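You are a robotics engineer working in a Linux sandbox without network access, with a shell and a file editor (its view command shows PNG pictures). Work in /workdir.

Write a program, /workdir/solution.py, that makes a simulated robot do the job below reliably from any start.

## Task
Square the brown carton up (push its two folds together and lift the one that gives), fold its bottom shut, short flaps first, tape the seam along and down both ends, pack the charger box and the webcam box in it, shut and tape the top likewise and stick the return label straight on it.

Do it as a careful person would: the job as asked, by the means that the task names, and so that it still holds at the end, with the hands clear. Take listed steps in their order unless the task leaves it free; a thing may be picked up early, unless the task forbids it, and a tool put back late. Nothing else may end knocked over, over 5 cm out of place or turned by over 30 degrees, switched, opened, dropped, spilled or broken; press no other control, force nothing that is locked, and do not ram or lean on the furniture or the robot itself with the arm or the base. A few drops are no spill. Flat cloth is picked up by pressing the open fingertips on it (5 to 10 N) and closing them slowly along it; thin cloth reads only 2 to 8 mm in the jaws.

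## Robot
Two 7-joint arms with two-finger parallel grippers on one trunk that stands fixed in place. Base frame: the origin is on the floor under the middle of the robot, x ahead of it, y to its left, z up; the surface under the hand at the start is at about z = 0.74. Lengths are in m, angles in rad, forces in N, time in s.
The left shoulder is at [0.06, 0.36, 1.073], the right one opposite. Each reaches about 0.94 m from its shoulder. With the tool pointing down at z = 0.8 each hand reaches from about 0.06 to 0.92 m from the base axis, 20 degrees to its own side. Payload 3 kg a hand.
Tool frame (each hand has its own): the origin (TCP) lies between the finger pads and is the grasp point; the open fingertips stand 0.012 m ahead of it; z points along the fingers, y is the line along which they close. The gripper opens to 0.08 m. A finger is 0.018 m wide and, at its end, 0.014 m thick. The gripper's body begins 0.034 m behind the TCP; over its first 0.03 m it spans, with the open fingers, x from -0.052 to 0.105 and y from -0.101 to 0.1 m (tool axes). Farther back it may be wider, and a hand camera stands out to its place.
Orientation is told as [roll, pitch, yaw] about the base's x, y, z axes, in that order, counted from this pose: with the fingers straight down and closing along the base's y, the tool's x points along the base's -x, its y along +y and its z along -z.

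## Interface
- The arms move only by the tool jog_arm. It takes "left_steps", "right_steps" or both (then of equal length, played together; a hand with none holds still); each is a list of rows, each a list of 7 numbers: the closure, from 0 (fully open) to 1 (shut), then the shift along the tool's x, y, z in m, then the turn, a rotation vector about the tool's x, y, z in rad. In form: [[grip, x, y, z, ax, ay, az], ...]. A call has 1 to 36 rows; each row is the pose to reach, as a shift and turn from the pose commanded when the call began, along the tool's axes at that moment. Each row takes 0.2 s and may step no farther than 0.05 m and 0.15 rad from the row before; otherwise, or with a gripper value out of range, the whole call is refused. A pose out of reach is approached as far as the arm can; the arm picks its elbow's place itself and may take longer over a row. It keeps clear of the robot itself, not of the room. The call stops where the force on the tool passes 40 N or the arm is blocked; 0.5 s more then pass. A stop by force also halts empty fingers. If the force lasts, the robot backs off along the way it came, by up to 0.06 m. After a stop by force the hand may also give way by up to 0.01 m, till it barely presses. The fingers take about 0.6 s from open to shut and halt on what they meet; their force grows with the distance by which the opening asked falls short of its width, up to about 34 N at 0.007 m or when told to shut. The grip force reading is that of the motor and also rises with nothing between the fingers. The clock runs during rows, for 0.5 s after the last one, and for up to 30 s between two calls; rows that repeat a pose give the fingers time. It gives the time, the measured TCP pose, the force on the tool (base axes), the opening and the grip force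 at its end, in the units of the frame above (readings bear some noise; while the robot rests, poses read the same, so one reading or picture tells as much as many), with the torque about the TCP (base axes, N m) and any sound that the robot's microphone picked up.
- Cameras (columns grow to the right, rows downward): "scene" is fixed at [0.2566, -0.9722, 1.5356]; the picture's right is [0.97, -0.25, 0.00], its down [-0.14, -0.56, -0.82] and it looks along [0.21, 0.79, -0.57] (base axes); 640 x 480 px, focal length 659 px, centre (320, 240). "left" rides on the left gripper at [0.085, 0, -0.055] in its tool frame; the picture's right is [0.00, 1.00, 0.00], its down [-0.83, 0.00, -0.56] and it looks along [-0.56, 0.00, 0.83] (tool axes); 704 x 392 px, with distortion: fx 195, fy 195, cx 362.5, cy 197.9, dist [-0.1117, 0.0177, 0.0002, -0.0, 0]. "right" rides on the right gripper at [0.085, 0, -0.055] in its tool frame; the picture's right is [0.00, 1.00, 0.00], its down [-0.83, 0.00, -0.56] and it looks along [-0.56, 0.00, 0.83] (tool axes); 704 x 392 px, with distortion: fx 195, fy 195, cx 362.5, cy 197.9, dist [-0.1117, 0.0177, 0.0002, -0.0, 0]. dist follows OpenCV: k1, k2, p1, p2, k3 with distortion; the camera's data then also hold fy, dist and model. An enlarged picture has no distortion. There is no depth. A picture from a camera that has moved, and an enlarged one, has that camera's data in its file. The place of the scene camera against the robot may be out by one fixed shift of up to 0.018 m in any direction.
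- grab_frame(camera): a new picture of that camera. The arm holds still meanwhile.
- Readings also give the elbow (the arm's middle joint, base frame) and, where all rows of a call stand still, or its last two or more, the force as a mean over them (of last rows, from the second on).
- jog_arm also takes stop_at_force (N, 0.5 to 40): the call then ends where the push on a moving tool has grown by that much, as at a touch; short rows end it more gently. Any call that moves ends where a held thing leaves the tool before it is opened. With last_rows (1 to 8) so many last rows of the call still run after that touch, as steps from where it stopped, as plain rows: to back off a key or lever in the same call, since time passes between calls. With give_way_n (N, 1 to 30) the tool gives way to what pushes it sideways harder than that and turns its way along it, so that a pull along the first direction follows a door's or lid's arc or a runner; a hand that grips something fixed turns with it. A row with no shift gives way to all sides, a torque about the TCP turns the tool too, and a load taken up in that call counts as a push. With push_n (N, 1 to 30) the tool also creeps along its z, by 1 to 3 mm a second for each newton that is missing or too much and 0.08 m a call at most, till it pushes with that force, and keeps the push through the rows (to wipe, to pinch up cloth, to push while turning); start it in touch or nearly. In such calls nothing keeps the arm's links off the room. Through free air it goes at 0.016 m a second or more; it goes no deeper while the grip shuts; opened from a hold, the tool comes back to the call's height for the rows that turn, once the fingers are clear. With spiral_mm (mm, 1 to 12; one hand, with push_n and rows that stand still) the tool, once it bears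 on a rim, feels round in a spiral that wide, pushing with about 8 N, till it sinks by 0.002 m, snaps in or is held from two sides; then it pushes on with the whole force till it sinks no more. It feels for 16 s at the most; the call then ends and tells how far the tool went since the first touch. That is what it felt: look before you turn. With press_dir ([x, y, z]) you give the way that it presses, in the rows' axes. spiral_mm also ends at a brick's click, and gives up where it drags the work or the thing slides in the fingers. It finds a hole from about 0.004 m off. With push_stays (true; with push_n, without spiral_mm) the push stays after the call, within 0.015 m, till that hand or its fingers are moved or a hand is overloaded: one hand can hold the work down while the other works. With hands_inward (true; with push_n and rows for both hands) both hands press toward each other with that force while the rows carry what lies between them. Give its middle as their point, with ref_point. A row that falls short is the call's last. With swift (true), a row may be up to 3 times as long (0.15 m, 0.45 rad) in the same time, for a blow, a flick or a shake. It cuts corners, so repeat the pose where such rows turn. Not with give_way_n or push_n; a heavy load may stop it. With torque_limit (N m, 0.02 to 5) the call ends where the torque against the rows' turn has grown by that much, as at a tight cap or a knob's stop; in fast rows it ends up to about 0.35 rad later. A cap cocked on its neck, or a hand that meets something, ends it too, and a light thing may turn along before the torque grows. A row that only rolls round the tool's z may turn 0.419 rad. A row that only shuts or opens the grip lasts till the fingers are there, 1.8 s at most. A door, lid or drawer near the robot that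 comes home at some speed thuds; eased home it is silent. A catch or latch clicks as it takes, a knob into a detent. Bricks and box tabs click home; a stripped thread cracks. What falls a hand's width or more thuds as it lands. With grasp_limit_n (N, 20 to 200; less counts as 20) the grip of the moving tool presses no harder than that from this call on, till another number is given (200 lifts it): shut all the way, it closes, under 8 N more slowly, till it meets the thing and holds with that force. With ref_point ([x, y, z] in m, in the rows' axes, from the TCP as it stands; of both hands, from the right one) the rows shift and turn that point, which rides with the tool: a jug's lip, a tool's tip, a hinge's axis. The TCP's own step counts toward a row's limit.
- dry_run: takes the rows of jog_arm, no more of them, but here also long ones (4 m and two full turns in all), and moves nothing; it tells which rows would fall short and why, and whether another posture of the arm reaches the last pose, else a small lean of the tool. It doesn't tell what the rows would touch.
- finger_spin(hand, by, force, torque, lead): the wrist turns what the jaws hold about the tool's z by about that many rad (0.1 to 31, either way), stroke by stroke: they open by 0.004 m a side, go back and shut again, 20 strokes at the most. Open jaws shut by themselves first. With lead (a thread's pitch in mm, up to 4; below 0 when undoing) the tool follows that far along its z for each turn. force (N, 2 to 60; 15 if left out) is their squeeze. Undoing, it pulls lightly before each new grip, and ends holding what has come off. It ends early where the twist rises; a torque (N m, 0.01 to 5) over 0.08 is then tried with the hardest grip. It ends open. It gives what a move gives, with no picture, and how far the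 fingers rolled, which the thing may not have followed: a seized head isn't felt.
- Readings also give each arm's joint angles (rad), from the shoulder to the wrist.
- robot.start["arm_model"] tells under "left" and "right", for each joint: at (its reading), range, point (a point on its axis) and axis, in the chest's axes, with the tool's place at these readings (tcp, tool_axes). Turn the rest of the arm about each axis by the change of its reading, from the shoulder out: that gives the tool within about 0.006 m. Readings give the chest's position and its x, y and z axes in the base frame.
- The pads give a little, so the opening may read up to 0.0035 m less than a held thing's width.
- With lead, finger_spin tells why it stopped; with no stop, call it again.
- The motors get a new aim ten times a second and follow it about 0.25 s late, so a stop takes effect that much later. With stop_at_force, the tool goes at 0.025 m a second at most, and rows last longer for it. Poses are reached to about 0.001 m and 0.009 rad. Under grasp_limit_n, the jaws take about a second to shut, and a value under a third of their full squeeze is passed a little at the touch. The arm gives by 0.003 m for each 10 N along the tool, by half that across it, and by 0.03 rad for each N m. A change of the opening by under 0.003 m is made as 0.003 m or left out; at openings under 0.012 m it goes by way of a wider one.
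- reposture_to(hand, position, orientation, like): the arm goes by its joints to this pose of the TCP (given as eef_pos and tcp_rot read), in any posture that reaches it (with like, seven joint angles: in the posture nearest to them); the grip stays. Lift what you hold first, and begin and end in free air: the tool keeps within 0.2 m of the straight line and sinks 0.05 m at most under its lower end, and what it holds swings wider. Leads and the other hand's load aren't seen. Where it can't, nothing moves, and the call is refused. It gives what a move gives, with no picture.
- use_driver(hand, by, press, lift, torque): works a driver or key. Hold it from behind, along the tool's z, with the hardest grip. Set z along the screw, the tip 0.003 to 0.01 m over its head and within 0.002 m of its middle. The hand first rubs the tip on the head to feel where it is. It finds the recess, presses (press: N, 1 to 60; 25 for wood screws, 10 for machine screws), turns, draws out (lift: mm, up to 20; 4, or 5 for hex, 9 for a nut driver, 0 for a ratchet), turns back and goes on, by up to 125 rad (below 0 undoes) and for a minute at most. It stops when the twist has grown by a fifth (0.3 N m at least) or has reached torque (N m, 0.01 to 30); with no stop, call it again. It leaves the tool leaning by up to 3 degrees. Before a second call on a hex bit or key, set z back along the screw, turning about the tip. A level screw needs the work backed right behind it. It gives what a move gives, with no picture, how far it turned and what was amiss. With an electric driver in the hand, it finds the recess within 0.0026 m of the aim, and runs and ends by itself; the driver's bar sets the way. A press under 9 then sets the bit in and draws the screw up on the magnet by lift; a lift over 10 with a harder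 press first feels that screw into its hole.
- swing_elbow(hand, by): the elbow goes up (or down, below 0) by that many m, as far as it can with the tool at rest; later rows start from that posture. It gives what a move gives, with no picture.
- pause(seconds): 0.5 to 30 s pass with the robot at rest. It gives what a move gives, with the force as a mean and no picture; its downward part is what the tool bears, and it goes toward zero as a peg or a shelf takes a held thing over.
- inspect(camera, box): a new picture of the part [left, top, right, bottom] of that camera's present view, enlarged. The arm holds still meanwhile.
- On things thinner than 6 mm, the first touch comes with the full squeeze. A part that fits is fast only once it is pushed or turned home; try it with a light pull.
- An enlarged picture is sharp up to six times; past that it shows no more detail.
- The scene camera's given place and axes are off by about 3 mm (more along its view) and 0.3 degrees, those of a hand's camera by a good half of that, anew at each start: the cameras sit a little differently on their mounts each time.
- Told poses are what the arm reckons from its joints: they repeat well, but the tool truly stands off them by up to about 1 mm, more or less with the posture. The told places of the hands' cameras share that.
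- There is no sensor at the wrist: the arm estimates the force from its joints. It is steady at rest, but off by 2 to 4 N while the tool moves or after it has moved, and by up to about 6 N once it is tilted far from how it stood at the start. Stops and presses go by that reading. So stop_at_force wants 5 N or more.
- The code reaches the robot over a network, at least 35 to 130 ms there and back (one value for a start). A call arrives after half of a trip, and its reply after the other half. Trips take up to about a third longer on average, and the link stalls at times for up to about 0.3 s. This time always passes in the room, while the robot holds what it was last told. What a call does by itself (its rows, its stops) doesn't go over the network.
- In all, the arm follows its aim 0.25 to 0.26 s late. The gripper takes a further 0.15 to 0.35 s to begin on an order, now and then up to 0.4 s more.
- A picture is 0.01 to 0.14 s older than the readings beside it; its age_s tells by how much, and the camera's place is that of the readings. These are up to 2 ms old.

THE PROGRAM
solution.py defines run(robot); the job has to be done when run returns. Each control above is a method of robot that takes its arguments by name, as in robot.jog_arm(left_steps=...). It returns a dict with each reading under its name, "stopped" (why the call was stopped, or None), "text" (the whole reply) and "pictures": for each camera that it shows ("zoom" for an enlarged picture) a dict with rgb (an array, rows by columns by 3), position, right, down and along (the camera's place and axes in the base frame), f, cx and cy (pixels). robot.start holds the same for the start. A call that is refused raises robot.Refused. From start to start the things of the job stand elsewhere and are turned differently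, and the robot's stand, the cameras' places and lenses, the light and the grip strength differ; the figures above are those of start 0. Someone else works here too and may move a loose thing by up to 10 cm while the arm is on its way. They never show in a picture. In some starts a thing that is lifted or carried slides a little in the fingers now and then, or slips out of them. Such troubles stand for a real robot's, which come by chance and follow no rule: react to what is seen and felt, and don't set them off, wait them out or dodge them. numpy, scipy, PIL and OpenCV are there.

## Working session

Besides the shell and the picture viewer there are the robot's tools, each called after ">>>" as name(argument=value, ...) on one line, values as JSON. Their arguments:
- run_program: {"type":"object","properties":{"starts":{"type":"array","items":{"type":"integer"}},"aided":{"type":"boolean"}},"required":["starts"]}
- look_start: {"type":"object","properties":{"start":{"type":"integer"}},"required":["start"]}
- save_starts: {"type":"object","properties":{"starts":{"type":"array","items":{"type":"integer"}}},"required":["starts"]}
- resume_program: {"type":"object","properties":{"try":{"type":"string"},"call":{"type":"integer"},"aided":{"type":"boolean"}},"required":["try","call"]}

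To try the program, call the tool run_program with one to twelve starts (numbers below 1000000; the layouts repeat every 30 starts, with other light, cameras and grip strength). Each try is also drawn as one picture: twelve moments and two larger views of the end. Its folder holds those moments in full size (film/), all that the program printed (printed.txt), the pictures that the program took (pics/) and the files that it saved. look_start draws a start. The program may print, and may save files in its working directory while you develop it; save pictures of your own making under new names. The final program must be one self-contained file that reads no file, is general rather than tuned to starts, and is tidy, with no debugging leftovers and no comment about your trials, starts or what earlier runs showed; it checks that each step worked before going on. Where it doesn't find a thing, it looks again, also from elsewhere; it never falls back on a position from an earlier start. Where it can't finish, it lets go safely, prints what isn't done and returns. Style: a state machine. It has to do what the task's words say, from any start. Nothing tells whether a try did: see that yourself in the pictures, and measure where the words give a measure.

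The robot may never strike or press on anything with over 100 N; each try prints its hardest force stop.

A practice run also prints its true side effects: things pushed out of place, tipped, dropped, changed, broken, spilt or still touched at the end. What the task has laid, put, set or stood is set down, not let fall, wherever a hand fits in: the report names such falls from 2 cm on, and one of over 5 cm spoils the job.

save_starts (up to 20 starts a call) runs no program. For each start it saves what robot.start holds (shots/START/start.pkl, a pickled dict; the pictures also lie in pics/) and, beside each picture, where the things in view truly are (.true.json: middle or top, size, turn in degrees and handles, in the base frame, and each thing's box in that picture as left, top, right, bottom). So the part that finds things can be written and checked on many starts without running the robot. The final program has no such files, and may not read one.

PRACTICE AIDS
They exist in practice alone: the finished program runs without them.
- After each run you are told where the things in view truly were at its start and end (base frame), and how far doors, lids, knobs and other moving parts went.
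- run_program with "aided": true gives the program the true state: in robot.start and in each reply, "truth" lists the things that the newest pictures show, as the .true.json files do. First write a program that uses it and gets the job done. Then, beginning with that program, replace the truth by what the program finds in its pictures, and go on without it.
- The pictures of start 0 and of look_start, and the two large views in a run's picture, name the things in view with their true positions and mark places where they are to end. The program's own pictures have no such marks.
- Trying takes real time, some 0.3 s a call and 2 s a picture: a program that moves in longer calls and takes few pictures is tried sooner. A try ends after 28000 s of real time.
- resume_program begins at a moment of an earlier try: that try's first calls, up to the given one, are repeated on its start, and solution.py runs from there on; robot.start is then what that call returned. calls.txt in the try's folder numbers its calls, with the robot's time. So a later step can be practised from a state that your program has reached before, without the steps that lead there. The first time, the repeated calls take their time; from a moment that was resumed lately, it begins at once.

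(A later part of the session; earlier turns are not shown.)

```bash
cd /workdir; cat src/h_job.py | head -520
```

```text
# ---------------------------------------------------------------- the job

GUN_LEEWAY = 0.035
LYING_SHIFT = -0.028
TRIES = 4
STEPS = ('square the carton', 'fold the bottom', 'tape the bottom', *(f'pack the {name}' for name in PARCELS),
         'fold the top', 'tape the top', 'put the tape gun back', 'stick the label')

# Something for the arms to do, by any one of its options, with the carton at a (place, size)
Demand = namedtuple('Demand', 'options closure carton touched gun weight', defaults=[('carton',), False, 1.0])


class Job:
    """The state machine. Each state returns the next one, or raises Trouble.

    After trouble the hands are got clear, and the job goes on in the state that was named as the fallback.
    """

    def __init__(self, robot):
        self.rig = Rig(robot)
        self.planner = Planner(robot.start)
        self.world = World()
        self.to_do = list(STEPS)
        self.fallback = None
        self.load = None
        self.upright = False
        self.opened = 0.0
        self.gun_home = None
        self.label_side = None
        self.packing = None
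        self.work_place = None

    def run(self, state):
        setbacks = Counter()
        while state:
            self.fallback, name = state, (state.__name__, len(self.to_do))
            try:
                state = state()
            except Trouble as trouble:
                print(f'{state.__name__}: {trouble}')
                setbacks[name] += 1
                self.get_clear()
                state = self.fallback if setbacks[name] < TRIES else None
        self.leave()
        print('Not done: ' + ', '.join(self.to_do) if self.to_do else 'Done.')

    def done(self, step):
        if step in self.to_do:
            self.to_do.remove(step)

    @property
    def side(self):
        return 'top' if self.upright else 'bottom'

    @property
    def crease(self):
        return UPRIGHT if self.upright else BOTTOM_UP

    @property
    def top(self):
        return LID if self.upright else BOTTOM

    @property
    def parcel(self):
        """The box that is to be packed next."""
        return next((name for name in PARCELS if f'pack the {name}' in self.to_do), None)

    # ------------------------------------------------------------ letting go

    def holds(self, name):
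        hand, low, high = ('right', 0.015, 0.028) if name == 'tape gun' else ('left', 0.028, 0.062)
        return self.load == name and low < self.rig.width(hand) < high

    def get_clear(self):
        """Sets the carton down if it is carried, and lifts the hands off whatever they touch."""
        rig = self.rig
        if self.load == 'carton':
            rig.move(raised(rig.aim, -0.12), stride=0.005, stop_at_force=8)
            apart = 0.02 * unit(rig.aim['left'].p - rig.aim['right'].p)
            rig.move([dict(rig.aim)] * 3, closure=0.4)
            rig.move({hand: rig.aim[hand].shifted(side * apart) for hand, side in HANDS.items()}, stride=0.005)
        if self.load != 'label' and not self.holds(self.load):
            self.load = None
        for hand, loads in (('left', ('label', *PARCELS)), ('right', ('tape gun',))):
            if self.load not in loads and rig.closure[hand] > 0.6:
                rig.move([{hand: rig.aim[hand]}] * 3, closure=0.3)
        rig.move({hand: pose.shifted(np.clip(TABLE_Z + 0.5 - pose.p[2], 0, 0.14) * Z) for hand, pose in rig.aim.items()},
                 stride=0.015)

    def leave(self):
        """Puts down what is still held, and takes the hands away."""
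        try:
            if self.holds('tape gun'):
                self.put_gun_back()
            elif self.holds(self.parcel):
                self.put_box_back()
            self.shape_hands(0)
            self.travel(self.planner.parked)
        except Trouble as trouble:
            print(f'leave: {trouble}')
            self.get_clear()

    # ------------------------------------------------------------ looking

    def look(self, hands=HANDS):
        postures = self.rig.postures
        balls = [self.planner.arms[hand].balls(postures[hand], hand_balls(self.rig.width(hand))) for hand in HANDS]
        arms = [np.concatenate(part) for part in zip(*balls)]
        self.world.views = {hand: View(self.rig.picture(hand), arms) for hand in hands}

    def look_from(self, *lookouts):
        self.shape_hands(0, gun=self.load == 'tape gun')
        self.approach({index: [lookout] for index, lookout in enumerate(lookouts)}, self.scene(), 0.3)
        self.look()

    def find(self, name, *forms):
        """Finds a thing in the newest views, or else from other places."""
        for index in range(len(LOOKOUTS) + 1):
            if index:
                self.look_from(*LOOKOUTS[index - 1:], *LOOKOUTS[:index - 1])
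            if self.world.spy(name, *forms):
                return self.world.places[name]
        raise Trouble(f'the {name} was not found')

    def look_round(self, *forms):
        """Looks at the whole table anew. Tells which of the forms (expected place, shape) the carton has."""
        self.look_from(*LOOKOUTS)
        self.find('carton', *forms)
        for name in list(self.world.places):
            if name not in ('table', 'leaflet', 'carton'):
                self.world.spy(name)
        return next(index for index, (_, shape) in enumerate(forms) if shape is self.world.shapes['carton'])

    # ------------------------------------------------------------ getting there

    def shape_hands(self, closure, gun=False):
        """Tells the planner how wide the hands will be, and whether the gun is held."""
        self.planner.tool_balls = dict.fromkeys(HANDS, hand_balls(0.08 * (1 - closure)))
        if gun:
            self.planner.tool_balls['right'] = np.vstack([hand_balls(0.02), GUN_BALLS])

    def scene(self, *touched, carton=None):
        """The obstacles; what a hand holds is none."""
        blocks = {key: block for key, block in self.world.blocks(carton).items()
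                  if key[0] != self.load or key[0] == 'label'}
        return Scene({key: block for key, block in blocks.items() if key[0] not in touched},
                     {key: block for key, block in blocks.items() if key[0] in touched})

    def best(self, options, scene, enough=0.75, least=0.0):
        """The option (a list of steps) with the best plan, as its key and that plan."""
        best = (None, Plan(-3.0, None, 'no way'))
        for key, steps in options.items():
            plan = self.planner.rate(steps, scene, self.planner.parked, least)
            if plan.merit > best[1].merit:
                best, least = (key, plan), max(least, plan.merit)
            if plan.merit > enough:
                break
        return best

    def travel(self, goals):
        """Takes the arms by their joints to the goal postures."""
        for _ in range(2):
            merit, legs = self.planner.route(goals, self.scene(), self.rig.postures)
            if merit < 0:
                raise Trouble('there is no clear way for the arms')
            if all([self.swing(hand, posture) for hand, passing in legs for posture in passing]):
                return

    def swing(self, hand, goal):
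        """Moves an arm straight by its joints, or else only its hand along that way. Tells whether it was the former."""
        arm, start = self.planner.arms[hand], self.rig.postures[hand]
        way = np.linspace(start, goal, 1 + 4 * math.ceil(np.abs(goal - start).max() / 0.7))
        for index in range(4, len(way), 4):
            if not self.rig.repose(hand, arm.pose(way[index]), way[index]):
                self.rig.go([{hand: arm.pose(posture)} for posture in way[index - 3:]])
                return False
        return True

    def approach(self, options, scene, enough=0.75):
        """Brings the hands to the first step of the best option, and gives its key."""
        key, plan = self.best(options, scene, enough)
        if plan.merit < 0:
            raise Trouble(f'the arms have no room ({plan.why})')
        self.travel(plan.postures)
        self.rig.go(options[key][0])
        return key

    def hover(self, name, options, closure, touched=()):
        """Comes over a thing for the best of options(place), until it is seen to lie there still.

        Gives its place and the key of the option.
        """
        for _ in range(4):
            place = self.world.places[name]
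            self.shape_hands(closure, gun=self.load == 'tape gun')
            key = self.approach(options(place), self.scene(name, *touched))
            hands = list(options(place)[key][0])
            self.rig.grip(closure, *hands)
            self.look(hands)
            aims = dict(self.rig.aim)
            found = self.find(name)
            far, angle = found.gap_to(place)
            if far < 0.015 and angle < 0.1 and all(aims[hand] is self.rig.aim[hand] for hand in HANDS):
                return found, key
        raise Trouble(f'the {name} does not stay where it was seen')

    def squeeze(self, step, gap, inward, force, stride):
        """Closes the hands in on the carton, from a gap, till they press with that force. Gives the gap then."""
        def pressure():
            return (self.rig.force('left') - self.rig.force('right')) @ inward / 2
        free = pressure()
        self.rig.go(step(gap), stride=0.004)
        while pressure() - free < force:
            gap -= stride
            if gap < -0.02:
                raise Trouble('the carton is not between the hands')
            self.rig.go(step(gap))
        return gap

    # ------------------------------------------------------------ choosing places

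    def places_by(self, candidates, half, least_room, demands, enough):
        """The first of the candidate places that is good enough, else the best; gives its merit too.

        demands(place) yields what the arms have to do there.
        """
        best = (-1.0, None)
        for place in candidates:
            others, inset = self.world.room(place, half)
            merit = 20 * (inset - least_room[1]) + 0.3
            if others < least_room[0] or inset < least_room[1] or merit <= best[0]:
                continue
            for demand in demands(place):
                merit = min(merit, self.merit(demand, best[0]))
                if merit <= max(best[0], 0):
                    break
            best = max(best, (merit, place), key=lambda option: option[0])
            if best[0] >= enough:
                break
        return best

    def merit(self, demand, least=0.0):
        self.shape_hands(demand.closure, demand.gun)
        scene = self.scene(*demand.touched, carton=demand.carton)
        return demand.weight * self.best(demand.options, scene, 0.6 / demand.weight, max(least, 0) / demand.weight)[1].merit

    def open_places(self):
        """Places well out on the table, where the hands can roll the carton between them."""
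        table = self.world.places['table']
        places = [table @ straight(x, y, yaw) for x in (-0.15, -0.11, -0.07, -0.04) for y in (-0.08, -0.04, 0, 0.04, 0.08)
                  for yaw in {0, round(-table.yaw / 2)}]
        return sorted(places, key=lambda place: np.linalg.norm(place.p[:2] - (0.47, -0.13)) + abs(place.yaw) / 500)

    def turning(self, turnovers, *moves):
        """The demand to turn the carton over from start to end, for any one of the moves (start, end)."""
        clear = [(start, end) for start, end in moves
                 if min(self.world.room(start.toward(end, share), (SIDE, END))[0] for share in (0.3, 0.6, 1)) > 0.005]
        return Demand({(way, index): way.outline(*move) for index, move in enumerate(clear) for way in turnovers}, 0.55,
                      (moves[0][0], (SIDE, END, turnovers[0].tops[0])))

    def landing(self, turnovers, start, wanted=None):
        """Where to set the carton down after turning it: at the wanted place if possible. Gives merit and place."""
        return self.places_by([wanted] * bool(wanted) + self.open_places()[:14] + [start], (SIDE, END), (0.01, -0.005),
                              lambda end: [self.turning(turnovers, (start, end))], 0.5)

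    def squaring_place(self):
        """The nearest place where the hands fit beside the flat carton, and its merit."""
        start = self.world.places['carton']
        shifts = [(x, y, yaw) for x in np.arange(-0.075, 0.11, 0.025) for y in np.arange(-0.06, 0.07, 0.01)
                  for yaw in range(-24, 25, 8)]
        shifts.sort(key=lambda shift: math.hypot(shift[0], shift[1], shift[2] / 400))
        places = [start @ straight(*shift) for shift in shifts]
        places = [place for place in places if self.world.room(start.toward(place, 0.5), FLAT[:2])[0]
                  >= min(0.002, self.world.room(start, FLAT[:2])[0] - 0.001)]

        def demands(place):
            lying = place @ straight(0, LYING_SHIFT)
            yield Demand({0: along(place, squaring())}, 0.6, (place, FLAT), ('carton', 'table'))
            yield self.turning(STANDING_UP, *((lying, end) for end in [lying, *self.open_places()[:3]]))
        return self.places_by(places, FLAT[:2], (0.002, -0.04), demands, 0.4)

    def working_place(self):
        """A place where the flaps can be folded and taped, and its merit."""
        world, crease = self.world, self.crease
        places = [world.places['table'] @ straight(x, y, yaw) for x in (-0.19, -0.173, -0.155, -0.13)
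                  for y in np.arange(-0.15, 0.12, 0.035) for yaw in (10, 0, -8, -16, -24, -32, -40)]
        places.sort(key=lambda place: np.linalg.norm(place.p[:2] - (0.39, -0.16)) + abs(place.yaw + 20) / 250)

        def demands(place):
            carton = place, (SIDE, END, crease + 0.055)
            yield Demand({0: along(place, taping(self.top))}, 0.35, carton, ('carton', 'tape gun'), gun=True)
            yield Demand({0: along(world.places['tape gun'], taking_gun())}, 0.3, carton, ('tape gun', 'table'), weight=1.5)
            yield Demand(short_options(place, crease), 0, carton)
            yield Demand(long_options(place, crease, self.upright), 1, carton)
            if self.upright:
                yield Demand(spreading_options(place), 1, carton)
                yield Demand(labelling_options(place, 1), 1, carton)
            else:
                yield self.turning(shifting(BOTTOM), (place, place))
        return self.places_by(places, (SIDE, END), (0.03, -0.02), demands, 0.5)

    def choose_work_place(self):
        merit, self.work_place = self.working_place()
        if merit <= 0:
            raise Trouble('there is no place to work on the carton')

    # ------------------------------------------------------------ states: erecting the carton

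    def survey(self):
        self.look_from(*LOOKOUTS)
        for name in self.world.shapes:
            self.find(name)
        return self.make_room

    def make_room(self):
        """Slides the flat carton aside if the hands would not fit beside it."""
        rig, start = self.rig, self.world.places['carton']
        merit, place = self.squaring_place()
        if not self.gun_home and (merit < 0.35 or self.working_place()[0] < 0.35):
            return self.move_gun_aside
        if merit <= 0:
            self.fallback = self.survey
            raise Trouble('there is no room beside the carton')
        far, angle = place.gap_to(start)
        if far > 0.001 or angle > 0.01:
            start, _ = self.hover('carton', lambda at: {0: [placed(at, on_flat(0.18)), placed(at, on_flat(0.01)),
                                                            placed(place, on_flat(0.01))]}, 0.6, ['table'])
            rig.go(placed(start, on_flat(0.03)))
            rig.go(placed(start, on_flat(0.005)), stride=0.005)
            rig.go([placed(start.toward(place, share), on_flat(0.005)) for share in (0.25, 0.5, 0.75, 1)], stride=0.008)
            rig.go(placed(place, on_flat(0.1)), stride=0.02)
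            self.world.places['carton'] = place
        return self.square

    def move_gun_aside(self):
        start = self.world.places['tape gun'] if self.holds('tape gun') else self.grasp_gun()
        end = self.beside_home(GUN_LEEWAY)
        self.rig.go([placed(at, {'right': GUN_GRIP.shifted(0.004 * Z)}) for at in (start, end)], stride=0.006)
        self.release_gun(end)
        return self.make_room

    def square(self):
        """Pushes the two folds together, lifts the one that gives, and holds the walls past square till they stay."""
        rig, angle = self.rig, self.opened
        middle = straight(0, -WIDTH / 2 * bool(angle))
        self.fallback = self.check_square if angle else self.make_room
        place, _ = self.hover('carton', lambda at: {0: along(at @ middle, squaring(angle))}, 0.6, ['table'])
        place = place @ middle
        self.fallback = self.check_square
        rig.go(placed(place, raised(on_folds(angle, gap=0.007), 0.022)))
        rig.go(placed(place, on_folds(angle, gap=0.007)), stride=0.005, stop_at_force=15)
        gap = -0.003
        if not angle:
            gap = self.squeeze(lambda gap: placed(place, on_folds(0, gap=gap)), -0.002, place.R[:, 1], 23, 0.001)
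        angles = [next_angle for next_angle in (4, 6, 9, 12, 16, *range(20, 131, 5)) if next_angle > angle]
        rig.go(along(place, opening(angles, gap)), stride=0.007)
        rig.wait(20)
        rig.go(along(place, letting_down(gap)), stride=0.007)
        left, right = (place.inverse() @ rig.aim[hand] for hand in HANDS)
        rig.go(placed(place, {'left': left.shifted(0.01 * Y)}), stride=0.002)
        rig.go(along(place, [{'left': left.shifted(vec(0, 0.03, 0.06)), 'right': right.shifted(vec(0, -0.01, 0.01))},
                             {'left': left.shifted(vec(0, 0.07, 0.23)), 'right': right.shifted(vec(0, -0.04, 0.1))}]))
        self.world.expect_carton(place @ straight(0, LYING_SHIFT), lying(90))
        return self.check_square

    def check_square(self):
        world, place = self.world, self.world.places['carton']
        self.look_round((place, lying(90)), (place @ straight(0, WIDTH / 2), lying(20)))
        angle = world.extras['carton'][0]
        if angle > 70:
            self.done('square the carton')
            return self.stand_up
        self.opened, self.fallback = angle, self.square
        if angle < 8:
            self.opened, self.fallback = 0.0, self.make_room
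            world.expect_carton(world.places['carton'] @ straight(0, -WIDTH / 2), FLAT_CARTON)
        raise Trouble(f'the walls stand at {angle:.0f} degrees')

    def turn(self, turnovers, merit, end):
        """Clamps the carton by its end walls, turns it and sets it down at the end place."""
        rig = self.rig
        if merit <= 0:
            raise Trouble('there is no room to turn the carton')
        start, way = self.hover('carton', lambda at: {way: way.outline(at, end) for way in turnovers}, 0.55)
        rig.go(placed(start, way.taking(0.02)), stride=0.02, stop_at_force=15)
        self.load = 'carton'
        gap = self.squeeze(lambda gap: placed(start, way.taking(gap)), 0.0, start.R[:, 1], 11, 0.0015)
        rig.go(way.way(start, end, gap), stride=0.015, turn=0.09)
        rig.go(placed(end, way.leaving(gap)), stride=0.003)
        rig.go(placed(end, way.leaving(0.02)), stride=0.005)
        self.load = None
        self.world.places['carton'] = end
        rig.go(way.outline(start, end)[-1])
        return end

    def stand_up(self):
        """Stands the tube on its top flaps."""
        self.fallback = self.check_standing
        self.choose_work_place()
        end = self.turn(STANDING_UP, *self.landing(STANDING_UP, self.world.places['carton'], self.work_place))
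        self.world.expect_carton(end, standing(False, UNFOLDED, UNFOLDED))
        return self.check_standing

    def check_standing(self):
        place = self.world.places['carton']
        if self.look_round((place, standing(False, UNFOLDED, UNFOLDED)), (place, lying(90))):
            self.fallback = self.stand_up
            raise Trouble('the carton still lies on its side')
        return self.carry

    def turn_over(self):
        """Turns the carton onto its taped bottom."""
        self.fallback = self.check_upright
        self.upright = True
        self.choose_work_place()
        start = self.world.places['carton']
        landing = self.landing(TURNING_OVER, start, self.work_place)
        if landing[0] < 0.35:
            def demands(place):
                yield self.turning(TURNING_OVER, (place, place))
                yield self.turning(shifting(BOTTOM), (start, place))
            stage = self.places_by(self.open_places(), (SIDE, END), (0.03, 0.0), demands, 0.5)
            if stage[0] > landing[0] + 0.1:
                landing = self.landing(TURNING_OVER, self.turn(shifting(BOTTOM), *stage), self.work_place)
        self.world.expect_carton(self.turn(TURNING_OVER, *landing), standing(True, UNFOLDED, UNFOLDED))
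        return self.check_upright

    def check_upright(self):
        place = self.world.places['carton']
        self.look_round((place, standing(True, UNFOLDED, UNFOLDED)))
        return self.carry

    def carry(self):
        """Takes the carton by its short flaps to the work place."""
        rig, end = self.rig, self.work_place
        far, angle = end.gap_to(self.world.places['carton'])
        if far > 0.01 or angle > 0.05:
            start, _ = self.hover('carton', lambda at: {0: carrying(self.crease, at, end)}, 0.4)
            steps = carrying(self.crease, start, end)
            rig.go(steps[1], stride=0.02)
            rig.grip(1, *HANDS)
            if min(rig.width(hand) for hand in HANDS) < 0.0012:
                raise Trouble('a short flap is not between the fingers')
            rig.go(steps[2:-1], stride=0.015, turn=0.06)
            rig.grip(0.4, *HANDS)
            rig.go(steps[-1])
            self.world.places['carton'] = end
        return self.spread if self.upright else self.fold_short

    # ------------------------------------------------------------ states: flaps

    def flap_angles(self, place, long, short):
        """Looks at the upper flaps: gives the angles of the two long ones."""
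        self.world.expect_carton(place, standing(self.upright, long, short))
        self.look()
        self.find('carton')
        return self.world.extras['carton'][:2]

    def spread(self):
        rig = self.rig
        place, near = self.hover('carton', spreading_options, 1)
        steps = along(place, spreading(near))
        rig.go(steps[1], stride=0.02)
        rig.go(steps[2:-3], stride=0.008)
        rig.wait(6)
        rig.go(steps[-3:], stride=0.015)
        if max(self.flap_angles(place, SPREAD, UNFOLDED)) > -25:
            raise Trouble('a long flap does not stay spread')
        return self.take_box

    def fold_short(self):
        rig, crease = self.rig, self.crease
        place, lean = self.hover('carton', lambda at: short_options(at, crease), 0)
        steps = short_options(place, crease)[lean]
        rig.go(steps[1], stride=0.02)
        rig.go(steps[2:-3], stride=0.008)
        rig.wait(15)
        rig.go(steps[-3], stride=0.008)
        rig.go(steps[-2:])
        self.world.expect_carton(place, standing(self.upright, SPREAD if self.upright else UNFOLDED, LEVEL))
        return self.fold_long

    def fold_long(self):
        rig, crease = self.rig, self.crease
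        place, near = self.hover('carton', lambda at: long_options(at, crease, self.upright), 1)
        steps = long_options(place, crease, self.upright)[near]
        rig.go(steps[1], stride=0.02)
        if rig.move(steps[2:-5], stride=0.008, stop_at_force=20):
            self.fallback = self.fold_short
            raise Trouble('the short flaps are in the way of the long ones')
        rig.go(steps[-5:-3], stride=0.008)
        rig.wait(10)
        rig.go(steps[-3:], stride=0.015)
        if min(self.flap_angles(place, SPRUNG, LEVEL)) < 38:
            raise Trouble('a long flap has sprung back too far')
        self.done(f'fold the {self.side}')
        return self.take_gun

    # ------------------------------------------------------------ states: tape

    def grasp_gun(self):
        rig = self.rig
        place, _ = self.hover('tape gun', lambda at: {0: along(at, taking_gun())}, 0.3, ['table'])
        _, near, grip = along(place, taking_gun())
        rig.go(near)
        rig.go(grip, stride=0.008, stop_at_force=12)
        rig.grip(1, 'right')
        self.load = 'tape gun'
        if not self.holds('tape gun'):
            raise Trouble('the tape gun was not gripped')
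        self.gun_home = self.gun_home or place
        return place

    def release_gun(self, place):
        over, near, grip = along(place, taking_gun())
        self.rig.move(grip, stride=0.005, stop_at_force=10)
        self.rig.grip(0.3, 'right')
        self.load, self.world.places['tape gun'] = None, place
```

```bash
cd /workdir; sed -n 520,700p src/h_job.py; cat src/g_stroke.py
```

```text
        self.load, self.world.places['tape gun'] = None, place
        self.rig.go([near, over])

    def beside_home(self, by):
        """The gun's own place, moved that far toward the table's right edge if there is room."""
        table = self.world.places['table']
        return self.gun_home.shifted(-np.clip((table.inverse() @ self.gun_home.p)[1] + 0.355, 0, by) * table.R[:, 1])

    def take_gun(self):
        if not self.holds('tape gun'):
            over, near, _ = along(self.grasp_gun(), taking_gun())
            self.rig.go(near, stride=0.01)
            self.rig.go(over)
        return self.tape if f'tape the {self.side}' in self.to_do else self.put_gun_back

    def tape(self):
        rig, top, place = self.rig, self.top, self.world.places['carton']
        self.fallback = self.take_gun
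        self.shape_hands(0.35, gun=True)
        self.approach({0: along(place, taping(top))}, self.scene('carton'))
        rig.grip(0.35, 'left')
        self.look(['left'])
        far, angle = self.find('carton').gap_to(place)
        if far > 0.012 or angle > 0.07:
            self.look_round((self.world.places['carton'], self.world.shapes['carton']))
            raise Trouble('the carton has been moved')
        stroke = TapeStroke(rig, place, top)
        stroke.up_the_first_end()
        stroke.along_the_seam()
        stroke.down_the_second_end()
        self.world.expect_carton(stroke.place, standing(self.upright, TAPED, TAPED))
        self.done(f'tape the {self.side}')
        return self.put_gun_back

    def put_gun_back(self):
        self.fallback = self.take_gun
        self.shape_hands(0.35, gun=True)
        leeways = (0, GUN_LEEWAY / 2, GUN_LEEWAY) if self.upright else (GUN_LEEWAY, 0)
        options = {by: along(self.beside_home(by), taking_gun()) for by in leeways}
        place = self.beside_home(self.approach(options, self.scene('table', 'tape gun'), 0.25))
        self.rig.go(placed(place, taking_gun()[1]))
        self.release_gun(place)
        return self.check_tape

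    def check_tape(self):
        place, _ = self.hover('carton', lambda at: {0: [placed(at, over_ends(self.top))]}, 0)
        if self.upright:
            self.done('put the tape gun back')
        return self.take_label if self.upright else self.turn_over

    # ------------------------------------------------------------ states: packing

    def packing_options(self, place):
        box, carton = PARCELS[self.parcel], self.world.places['carton']
        return {(turn, facing): box.packing(place, turn, carton, facing) for facing in (-1, 1) for turn in (0, 180)}

    def take_box(self):
        rig, name = self.rig, self.parcel
        place, self.packing = self.hover(name, self.packing_options, 0.08, ['table', 'carton'])
        _, take, lifted, over, leave = self.packing_options(place)[self.packing]
        rig.go(raised(take, 0.04))
        rig.go(take, stride=0.008, stop_at_force=12)
        rig.grip(1, 'left')
        self.load = name
        if not self.holds(name):
            raise Trouble(f'the {name} was not gripped')
        rig.go(raised(take, 0.03), stride=0.01)
        rig.go(lifted)
        return self.stow_box

    def stow_box(self):
        rig, name = self.rig, self.parcel
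        self.fallback = self.take_box
        *_, over, leave = self.packing_options(self.world.places[name])[self.packing]
        rig.go(over)
        rig.go(raised(leave, 0.03), stride=0.015)
        rig.move(leave, stride=0.004, stop_at_force=7)
        rig.grip(0.1, 'left')
        self.load = None
        rig.go(over, stride=0.02)
        self.look(['left'])
        self.world.places.pop(name)
        self.done(f'pack the {name}')
        return self.take_box if self.parcel else self.fold_short

    def put_box_back(self):
        _, take, lifted, _, _ = self.packing_options(self.world.places[self.parcel])[self.packing]
        self.rig.go(lifted)
        self.rig.move(take, stride=0.005, stop_at_force=7)
        self.rig.grip(0.08, 'left')
        self.load = None
        self.rig.go(lifted)

    # ------------------------------------------------------------ states: label

    def take_label(self):
        rig = self.rig
        place, self.label_side = self.hover('label', lambda at: {side: along(at, peeling(side)) for side in (1, -1)}, 0.62, ['table'])
        steps = along(place, peeling(self.label_side))
        rig.go(steps[1], stride=0.02)
        rig.go(steps[2], stride=0.01)
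        rig.grip(1, 'left')
        self.load = 'label'
        rig.go(steps[3:], stride=0.006)
        self.look(['left'])
        return self.stick_label

    def stick_label(self):
        rig, side = self.rig, self.label_side
        place, across = self.hover('carton', lambda at: labelling_options(at, side), 1)
        *lay, press, slide_off, away = along(place, labelling(across, side))
        rig.go(lay[1], stride=0.015)
        rig.go([*lay[2:], press], stride=0.005)
        rig.grip(0.85, 'left')
        self.load = None
        rig.go(slide_off, stride=0.004)
        rig.go(away, stride=0.015)
        dabs = along(place, smoothing(across))
        for closure in (1, 0.5):
            rig.go([raised(dabs[0], 0.01)] * 4, closure=closure)
            rig.go(dabs, stride=0.008)
        rig.go(raised(dabs[-1], 0.1))
        return self.check_label

    def check_label(self):
        place, _ = self.hover('carton', lambda at: {0: [placed(at, over_ends(self.top))]}, 0)
        self.done('stick the label')
        return None


def along(place, steps):
    return [placed(place, step) for step in steps]


def short_options(place, crease):
    return {lean: along(place, short_fold(crease, lean)) for lean in (0, 15)}


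def long_options(place, crease, spread):
    return {near: along(place, long_fold(crease, spread, near)) for near in HANDS}


def spreading_options(place):
    return {near: along(place, spreading(near)) for near in HANDS}


def labelling_options(place, side):
    return {across: along(place, labelling(across, side)) for across in (0.031, -0.031)}


def run(robot):
    job = Job(robot)
    job.run(job.survey)


# ---------------------------------------------------------------- one strip of tape

class TapeStroke:
    """Rolls the gun up one end wall, along the seam and down the other, led by the force and the sound of the tape.

    The tape rips off the roll wherever the roller presses it on, and snaps where the blade cuts it.
    """
    TAIL = 0.042

    def __init__(self, rig, place, top):
        self.rig, self.place, self.top = rig, place, top
        self.first_hold, self.aside, self.last_hold = (place @ pose for pose in holding(top))
        self.free = np.zeros(3)
        self.height = None

    def roll(self, *way, stride=0.005, turn=0.05):
        """Takes the roller through points (along, over the top, lean). Gives the force on it and the sounds."""
        self.rig.sounds.clear()
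        self.rig.go([{'right': self.place @ rolling(along, self.top + up, lean)} for along, up, lean in way],
                    stride=stride, turn=turn)
        return self.rig.force('right') @ self.place.R - self.free, list(self.rig.sounds)

    def feel(self, points, outward, force):
        """Edges the roller on through the points till the tape takes or it presses with that force."""
        for point in points:
            push, sounds = self.roll(point, point)
            if 'rip' in sounds or push @ outward > force:
                return point, sounds
        raise Trouble('the roller does not meet the carton')

    def hold(self, pose):
        """Presses both long flaps down with the left hand."""
        self.rig.go([{'left': pose.shifted(0.08 * Z)}, {'left': pose.shifted(0.05 * Z)}])
        self.rig.go({'left': pose.shifted(-0.0035 * Z)}, stride=0.006)

    def up_the_first_end(self):
        self.hold(self.first_hold)
        start = (0.138, -self.TAIL, 3)
        self.free, _ = self.roll((0.145, 0, 3), start, start, start, stride=0.02)
        (along, _, _), heard = self.feel([(s, -self.TAIL, 3) for s in np.arange(0.129, 0.105, -0.0015)], Y, 10)
        heard += self.roll(*((along - 0.002, up, 3) for up in (-self.TAIL, 0, 0.008, 0.021)), stride=0.004)[1]
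        if 'rip' not in heard:
            raise Trouble('the tape does not take on the end wall')
        self.roll((0.1, 0.021, -10))
        self.place = self.place @ straight(0, along - 0.119)

    def along_the_seam(self):
        (_, height, _), _ = self.feel([(0.1, up, -10) for up in np.arange(0.018, 0.002, -0.001)], Z, 5.5)
        stations = np.arange(0.082, -0.09, -0.0185)
        for along in stations:
            if along == stations[2]:
                self.rig.go([{'left': self.first_hold.shifted(0.04 * Z)}, {'left': self.aside}])
            lean = np.interp(along, (-0.085, 0.063), (38, -10))
            push, sounds = self.roll((along, height - give(lean), lean))
            height += 0.001 * (push[2] > 10) - 0.001 * (push[2] < 7 and 'rip' not in sounds)
        self.hold(self.last_hold)
        self.roll((-0.108, height - give(48), 48))
        self.height = height - 0.0125

    def down_the_second_end(self):
        def points(*way):
            return [(along, self.height + up, lean) for along, up, lean in way]
        clear = (-0.134, -0.012, 50)
        self.free += self.roll(*points((-0.117, 0.009, 50), (-0.124, 0.004, 50), clear, clear, clear))[0]
        (along, _, _), _ = self.feel(points(*((s, -0.012, 50) for s in np.arange(-0.1295, -0.11, 0.0015))), -Y, 4.5)
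        along += 0.002
        self.roll(*points((along, -0.012, 50), (along, -self.TAIL + 0.001, 50)), stride=0.004)
        for point in points(*((along, -self.TAIL, lean) for lean in range(46, 33, -2))):
            if 'snap' in self.roll(point)[1]:
                break
        else:
            raise Trouble('the tape was not cut')
        self.roll((-0.16, -self.TAIL, 42))
        self.roll((-0.2, 0.1, 30), stride=0.02, turn=0.1)
        self.rig.go({'left': self.last_hold.shifted(0.1 * Z)})


def give(lean):
    """How much lower the roller has to be told to press as hard as at the start: the wrist gives with the lever."""
    return np.interp(lean, (-10, 10, 25, 50), (0, -0.0004, 0.0004, 0.003))
```

```bash
cd /workdir; cat src/d_moves.py
```

```text
# ---------------------------------------------------------------- hand poses and strokes

def both(make):
    """A step for both hands from a function of the side (left 1, right -1)."""
    return {hand: make(side) for hand, side in HANDS.items()}


def raised(step, by):
    return {hand: pose.shifted(by * Z) for hand, pose in step.items()}


def leaning(toward, degrees):
    """Tool axes with the camera on the given side, the fingers pointing down and that far toward it."""
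    return axes(sind(degrees) * toward - cosd(degrees) * Z, toward)


def on_flat(height):
    """Fingertips on top of the flat carton."""
    return both(lambda side: with_tips_at(vec(0, side * 0.11, height), leaning(Y, 0)))


def on_folds(angle, tilt=0.0, slide=0.0, gap=0.0):
    """Fingertips on the two folds of the flat carton, as its walls open to an angle.

    The lower long wall may tilt up, and its crease on the table may slide toward the right hand.
    """
    crease = vec(0, (WIDTH - LENGTH) / 2 - slide, BOARD)
    rise = angle - tilt
    ease = 0.004 * np.clip((angle - 6) / 20, 0, 1) + BOARD * sind(min(angle, 90))
    sink = 0.005 * min(angle / 4, 1) - BOARD * (1 - cosd(rise))
    left, right = rot(X, -max(0, rise - 50)), rot(X, max(0, tilt - 18))
    out, up = 0.009 + gap + ease, 0.014 - BOARD
    return {'left': Pose(crease + LENGTH * vec(0, cosd(tilt), sind(tilt)) + left @ vec(0, out, up), left @ leaning(Y, 0)),
            'right': Pose(crease + WIDTH * vec(0, -cosd(rise), sind(rise)) + right @ vec(0, -out, up) - sink * Z,
                          right @ leaning(Y, 0))}


def opening(angles, gap):
    """Opens the tube past square, so that it springs back to square."""
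    return [on_folds(angle, np.interp(angle, (50, 85, 130), (0, 30, 35)), np.interp(angle, (50, 110), (0, 0.085)), gap)
            for angle in angles]


def letting_down(gap):
    return [on_folds(angle, np.interp(angle, (88, 96, 106, 130), (8, 10.5, 14, 35)), 0.085, gap)
            for angle in (126, 122, 118, 114, 110, 106, 101, 96, 92, 88)]


def squaring(angle=0):
    """The outline of the whole stroke, from the angle that the walls have."""
    return [raised(on_folds(angle, gap=0.011), 0.17), on_folds(angle, gap=0.005),
            *opening((max(angle, 25), 50, 70, 85, 110, 130), 0)]


def clamp(height, roll, tilt, gap, forward=0.0):
    """Fingertips against both end walls. Roll turns them about the carton's length, tilt about their own line."""
    def pose(side):
        R = axes(-side * Y, cosd(roll) * Z + sind(roll) * X) @ rot(Y, -tilt)
        return with_tips_at(vec(forward, side * (END + gap + 0.008 * abs(sind(tilt))), height), R)
    return both(pose)


class Turnover(namedtuple('Turnover', 'heights rolls tilts forward tops')):
    """A turn of the carton about its length between the two hands, which lean in from above at both ends of it.

    Heights are those of the fingertips at the start, on the way and at the end, tops those of the carton before and
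    after; forward is how far the fingertips end up beyond its middle.
    """

    def taking(self, gap):
        return clamp(self.heights[0], self.rolls[0], self.tilts[0], gap)

    def leaving(self, gap):
        return clamp(self.heights[2], self.rolls[1], self.tilts[1], gap, self.forward)

    def way(self, start, end, gap):
        """From the start place to just over the end place, in the base frame."""
        lifted = raised(self.taking(gap), self.heights[1] - self.heights[0])
        steps = [placed(start.toward(end, share), lifted) for share in np.linspace(0, 1, 4)]
        for share in np.linspace(0, 1, 13)[1:]:
            tilt = np.interp(share, (0, 1), self.tilts)
            steps.append(placed(end, clamp(self.heights[1], np.interp(share, (0, 1), self.rolls), tilt, gap,
                                           share * self.forward)))
        return steps + [placed(end, raised(self.leaving(gap), 0.012))]

    def outline(self, start, end):
        return [placed(start, raised(self.taking(0.04), self.tops[0] + 0.06 - self.heights[0])),
                placed(start, self.taking(0.02)), *self.way(start, end, 0),
                placed(end, self.leaving(0)), placed(end, self.leaving(0.02)),
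                placed(end, raised(self.leaving(0.04), self.tops[1] + 0.04 - self.heights[2]))]


TUBE = LONG_WALL + 2 * FLAP
FLAT = (TUBE / 2, (LENGTH + WIDTH) / 2, 0.013)
BOTTOM_UP, UPRIGHT = 0.177, 0.1055
BOTTOM, LID = 0.179, 0.105
STANDING_UP = [Turnover((0.108, 0.18, TUBE / 2), (roll, roll + 90), tilts, 0.031, (WIDTH + 2 * BOARD, TUBE))
               for roll, tilts in ((-20, (45, 20)), (-45, (40, 28)), (-70, (20, 26)), (-120, (-20, 26)))]
TURNING_OVER = [Turnover((0.105, 0.16, 0.0755), (roll, roll + turn), (tilt, -45), 0.0, (0.18, 0.18))
                for roll, turn, tilt in ((15, -180, 40), (30, -180, 45), (-15, 180, 40), (0, -180, 50))]


def shifting(top):
    """Ways to move the shut carton without turning it over."""
    return [Turnover((top - 0.035, top - 0.02, top - 0.035), (roll, roll), (tilt, tilt), 0.0, (top, top))
            for roll, tilt in ((0, 45), (30, 45), (-30, 45), (180, -50), (150, -50), (210, -50))]


def on_short_flaps(height):
    """Jaws round the two upright short flaps."""
    return both(lambda side: Pose(vec(-0.04 * side, side * (END - BOARD / 2), height), DOWN))


def carrying(crease, start, end):
    """Takes the carton by its short flaps from one place to another, in the base frame."""
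    grip = on_short_flaps(crease - BOARD + FLAP - 0.014)
    return [placed(start, raised(grip, 0.12)), placed(start, grip),
            *(placed(start.toward(end, share), raised(grip, 0.008)) for share in np.linspace(0, 1, 5)),
            placed(end, grip), placed(end, raised(grip, 0.07))]


def astride_ends(inside, height, lean):
    """Open hands astride the end walls, the inner fingertip that far inside; the right one may lean away."""
    def pose(side):
        R = rot(X, -5 * side) @ rot(Y, lean * (side < 0)) @ rot(Z, -15 * side) @ DOWN
        tip = vec(-0.0005 * lean * (side < 0), side * (LENGTH / 2 - inside), height)
        return with_tips_at(tip + 0.047 * side * R[:, 1], R)
    return both(pose)


def short_fold(crease, lean):
    """Folds the short flaps well past level, so that they spring back to level."""
    way = ((-0.035, 0.17), (-0.035, 0.055), (0.01, 0.055), (0.03, 0.045), (0.033, 0.02), (0.033, 0), (0.03, -0.015),
           (0.024, -0.033), (0.03, 0.01), (0.03, 0.06), (-0.03, 0.14))
    return [astride_ends(inside, crease - BOARD + up, lean) for inside, up in way]


def beside_sides(out, height, lean, near, face):
    """Shut hands leaning in over the long sides, hand `near` nearer the robot.

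    The point (out, height) is the fingertips' inner edge for face 1, their outer edge for face -1.
    """
    def pose(side):
        way = X * (-1 if side == HANDS[near] else 1)
        R = leaning(way, -lean)
        return with_tips_at(out * way + height * Z + 0.008 * face * R[:, 0], R)
    return both(pose)


def long_fold(crease, spread, near):
    """Folds the long flaps down level, from upright or from spread out."""
    way = [(0.15, 0.16), (0.15, 0.04), (0.13, 0.04), (0.11, 0.048)] if spread else [(0.11, 0.17), (0.11, 0.06)]
    for angle in (-15, 0, 10, 20, 30, 45, 60, 75, 90):
        reach = np.interp(angle, (0, 90), (0.058, 0.04))
        way.append((WIDTH / 2 - reach * sind(angle) + BOARD * cosd(angle), reach * cosd(angle) + BOARD * sind(angle)))
    return [beside_sides(out, crease + up, 30, near, 1) for out, up in way + [(0.05, 0.03), (0.08, 0.09), (0.1, 0.14)]]


def spreading(near):
    """Bends the long flaps outward, out of the way of the hand that packs."""
    arc = [(0.072 + 0.06 * sind(angle), 0.062 * cosd(angle)) for angle in (0, 10, 20, 30, 45, 60, 75, 90, 60, 30)]
    return [beside_sides(out, UPRIGHT + up, 22, near, -1) for out, up in [(0.062, 0.17), (0.062, 0.062), *arc, (0.1, 0.13)]]


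def on_seam(along, height, lean):
    """Fingertips astride the seam."""
    return with_tips_at(vec(0, along, height), leaning(-Y, lean))


# The tape gun's frame: origin under the middle of the handle, x toward the nose, z up as it lies on its side
ROLLER, ROLL = vec(0.233, -0.034, 0.029), vec(0.13, 0.024)
GUN_GRIP = Pose(vec(0.04, 0, ROLLER[2]), leaning(-X, -15))
GUN_BALLS = np.array([(*GUN_GRIP.inverse() @ vec(x, y, ROLLER[2]), radius) for x, y, radius in (
    (-0.05, 0, 0.018), (0.21, -0.025, 0.03), *((*ROLL + 0.028 * vec(cosd(t), sind(t)), 0.032) for t in range(0, 360, 60)))])


def rolling(along, height, lean):
    """The hand that holds the gun, its roller on the seam's plane and its handle leaning the way it goes (-y)."""
    R = axes(X, sind(lean) * Y - cosd(lean) * Z)
    return Pose(vec(0, along, height) - R @ ROLLER, R) @ GUN_GRIP


def holding(top):
    """Where the left hand holds the flaps while the tape is started, where it waits, and where it holds at the end."""
    first = with_tips_at(vec(0, -0.032, top), rot(Y, -3) @ leaning(-Y, 1))
    return first, on_seam(0.03, top + 0.06, 0).shifted(-0.19 * X), on_seam(0.075, top, 10)


def taping(top):
    """The outline of the stroke with the gun."""
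    first, aside, last = holding(top)
    way = ((0.15, 0.1, 0, aside), (0.15, 0.1, 0, first.shifted(0.07 * Z)), (0.14, -0.04, 3, first),
           (0.12, -0.04, 3, first), (0.12, 0.02, 3, first), (0.1, 0.02, -10, first), (0.063, 0.01, -10, first), (0.063, 0.01, -10, aside),
           (0, 0.01, 10, aside), (-0.09, 0.008, 40, aside), (-0.09, 0.008, 40, last), (-0.116, 0.006, 50, last),
           (-0.116, -0.04, 50, last), (-0.116, -0.04, 40, last), (-0.16, -0.04, 40, last), (-0.2, 0.1, 30, last))
    return [{'left': left, 'right': rolling(along, top + up, lean)} for along, up, lean, left in way]


def over_ends(top):
    """Where the cameras see the seam and both end walls."""
    return both(lambda side: Pose(vec(0, side * 0.17, top + 0.11), leaning(side * Y, -10)))


def taking_gun():
    return [{'right': GUN_GRIP.shifted(vec(x, 0, z))} for x, z in ((0.07, 0.14), (0.012, 0.05), (0, 0))]


LABEL_HALF, LABEL_HEIGHT, LABEL_PINCH = vec(0.057, 0.038), 0.075, 0.013


def pitched(ahead, degrees, side):
    """Tool axes with the fingers pointing ahead and that far down, one finger over the other."""
    return axes(cosd(degrees) * ahead - sind(degrees) * Z, side * np.cross(Z, ahead))


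def peeling(side):
    """Pinches the end of the label that sticks out of the feeder, and peels the label off."""
    pinch = with_tips_at(vec(LABEL_PINCH - LABEL_HALF[0], 0, LABEL_HEIGHT + 0.007), pitched(X, 32, side))
    return [{'left': pinch.shifted(vec(x, 0, z))}
            for x, z in ((-0.07, 0.08), (-0.04, 0), (0, 0), (-0.005, 0.01), (-0.02, 0.03), (-0.06, 0.08), (-0.09, 0.16))]


def laying(across, side):
    """Lets the label's far end down on the lid, and from there the rest of it."""
    way = ((0, 0.145, 45), (0, 0.09, 45), (0.01, 0.075, 45), (0.021, 0.062, 46), (0.03, 0.046, 48), (0.035, 0.03, 50),
           (0.036, 0.021, 52))
    return [with_tips_at(vec(across, along, LID + up), pitched(-Y, pitch, side)) for along, up, pitch in way]


def dabbing(across, along, up, lean):
    """Shut fingertips on the lid."""
    R = leaning(-Y, -lean)
    return with_tips_at(vec(across, along, LID + up + 0.008 * sind(abs(lean))), R)


def labelling(across, side):
    """The left hand lays the label, the right one holds it down, and the left one draws its fingers off it."""
    lay, waiting, holding_down = laying(across, side), dabbing(across, -0.11, 0.12, 28), dabbing(across, -0.035, -0.002, 28)
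    return ([{'left': pose, 'right': waiting} for pose in lay]
            + [{'left': lay[-1], 'right': holding_down.shifted(up * Z)} for up in (0.03, 0)]
            + [{'left': lay[-1].shifted(vec(0, y, z)), 'right': holding_down} for y, z in ((0.03, 0.012), (0.13, 0.1))])


def smoothing(across):
    """Dabs the label down from end to end."""
    return [{'right': dabbing(across, along, up, 5)} for along in np.linspace(-0.048, 0.048, 6) for up in (0.008, -0.003, -0.003, 0.008)]


class Parcel(namedtuple('Parcel', 'kind size leans offset rest')):
    """A box to pack: its colour and size, how the hand leans as it takes and leaves it, how far off its middle it is
    taken, and how high the TCP is once the box rests in the carton."""

    def packing(self, place, turn, carton, facing):
        """From over the box to its place in the carton, in the base frame."""
        toward = rot(Z, turn) @ X
        take = place @ Pose(-self.offset * toward + (self.size[2] - 0.002) * Z, leaning(toward, self.leans[0]))
        leave = carton @ Pose(vec(-0.011 * facing, 0, self.rest), leaning(facing * X, self.leans[1]))
        over = [Pose(vec(*pose.p[:2], TABLE_Z + 0.26), pose.R) for pose in (take, leave)]
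        return [{'left': pose} for pose in (take.shifted(0.17 * Z), take, *over, leave)]


PARCELS = {'charger box': Parcel('white', (0.125, 0.054, 0.036), (27, 10), 0.018, 0.06),
           'webcam box': Parcel('teal', (0.095, 0.05, 0.04), (10, 10), 0.011, 0.079)}
```

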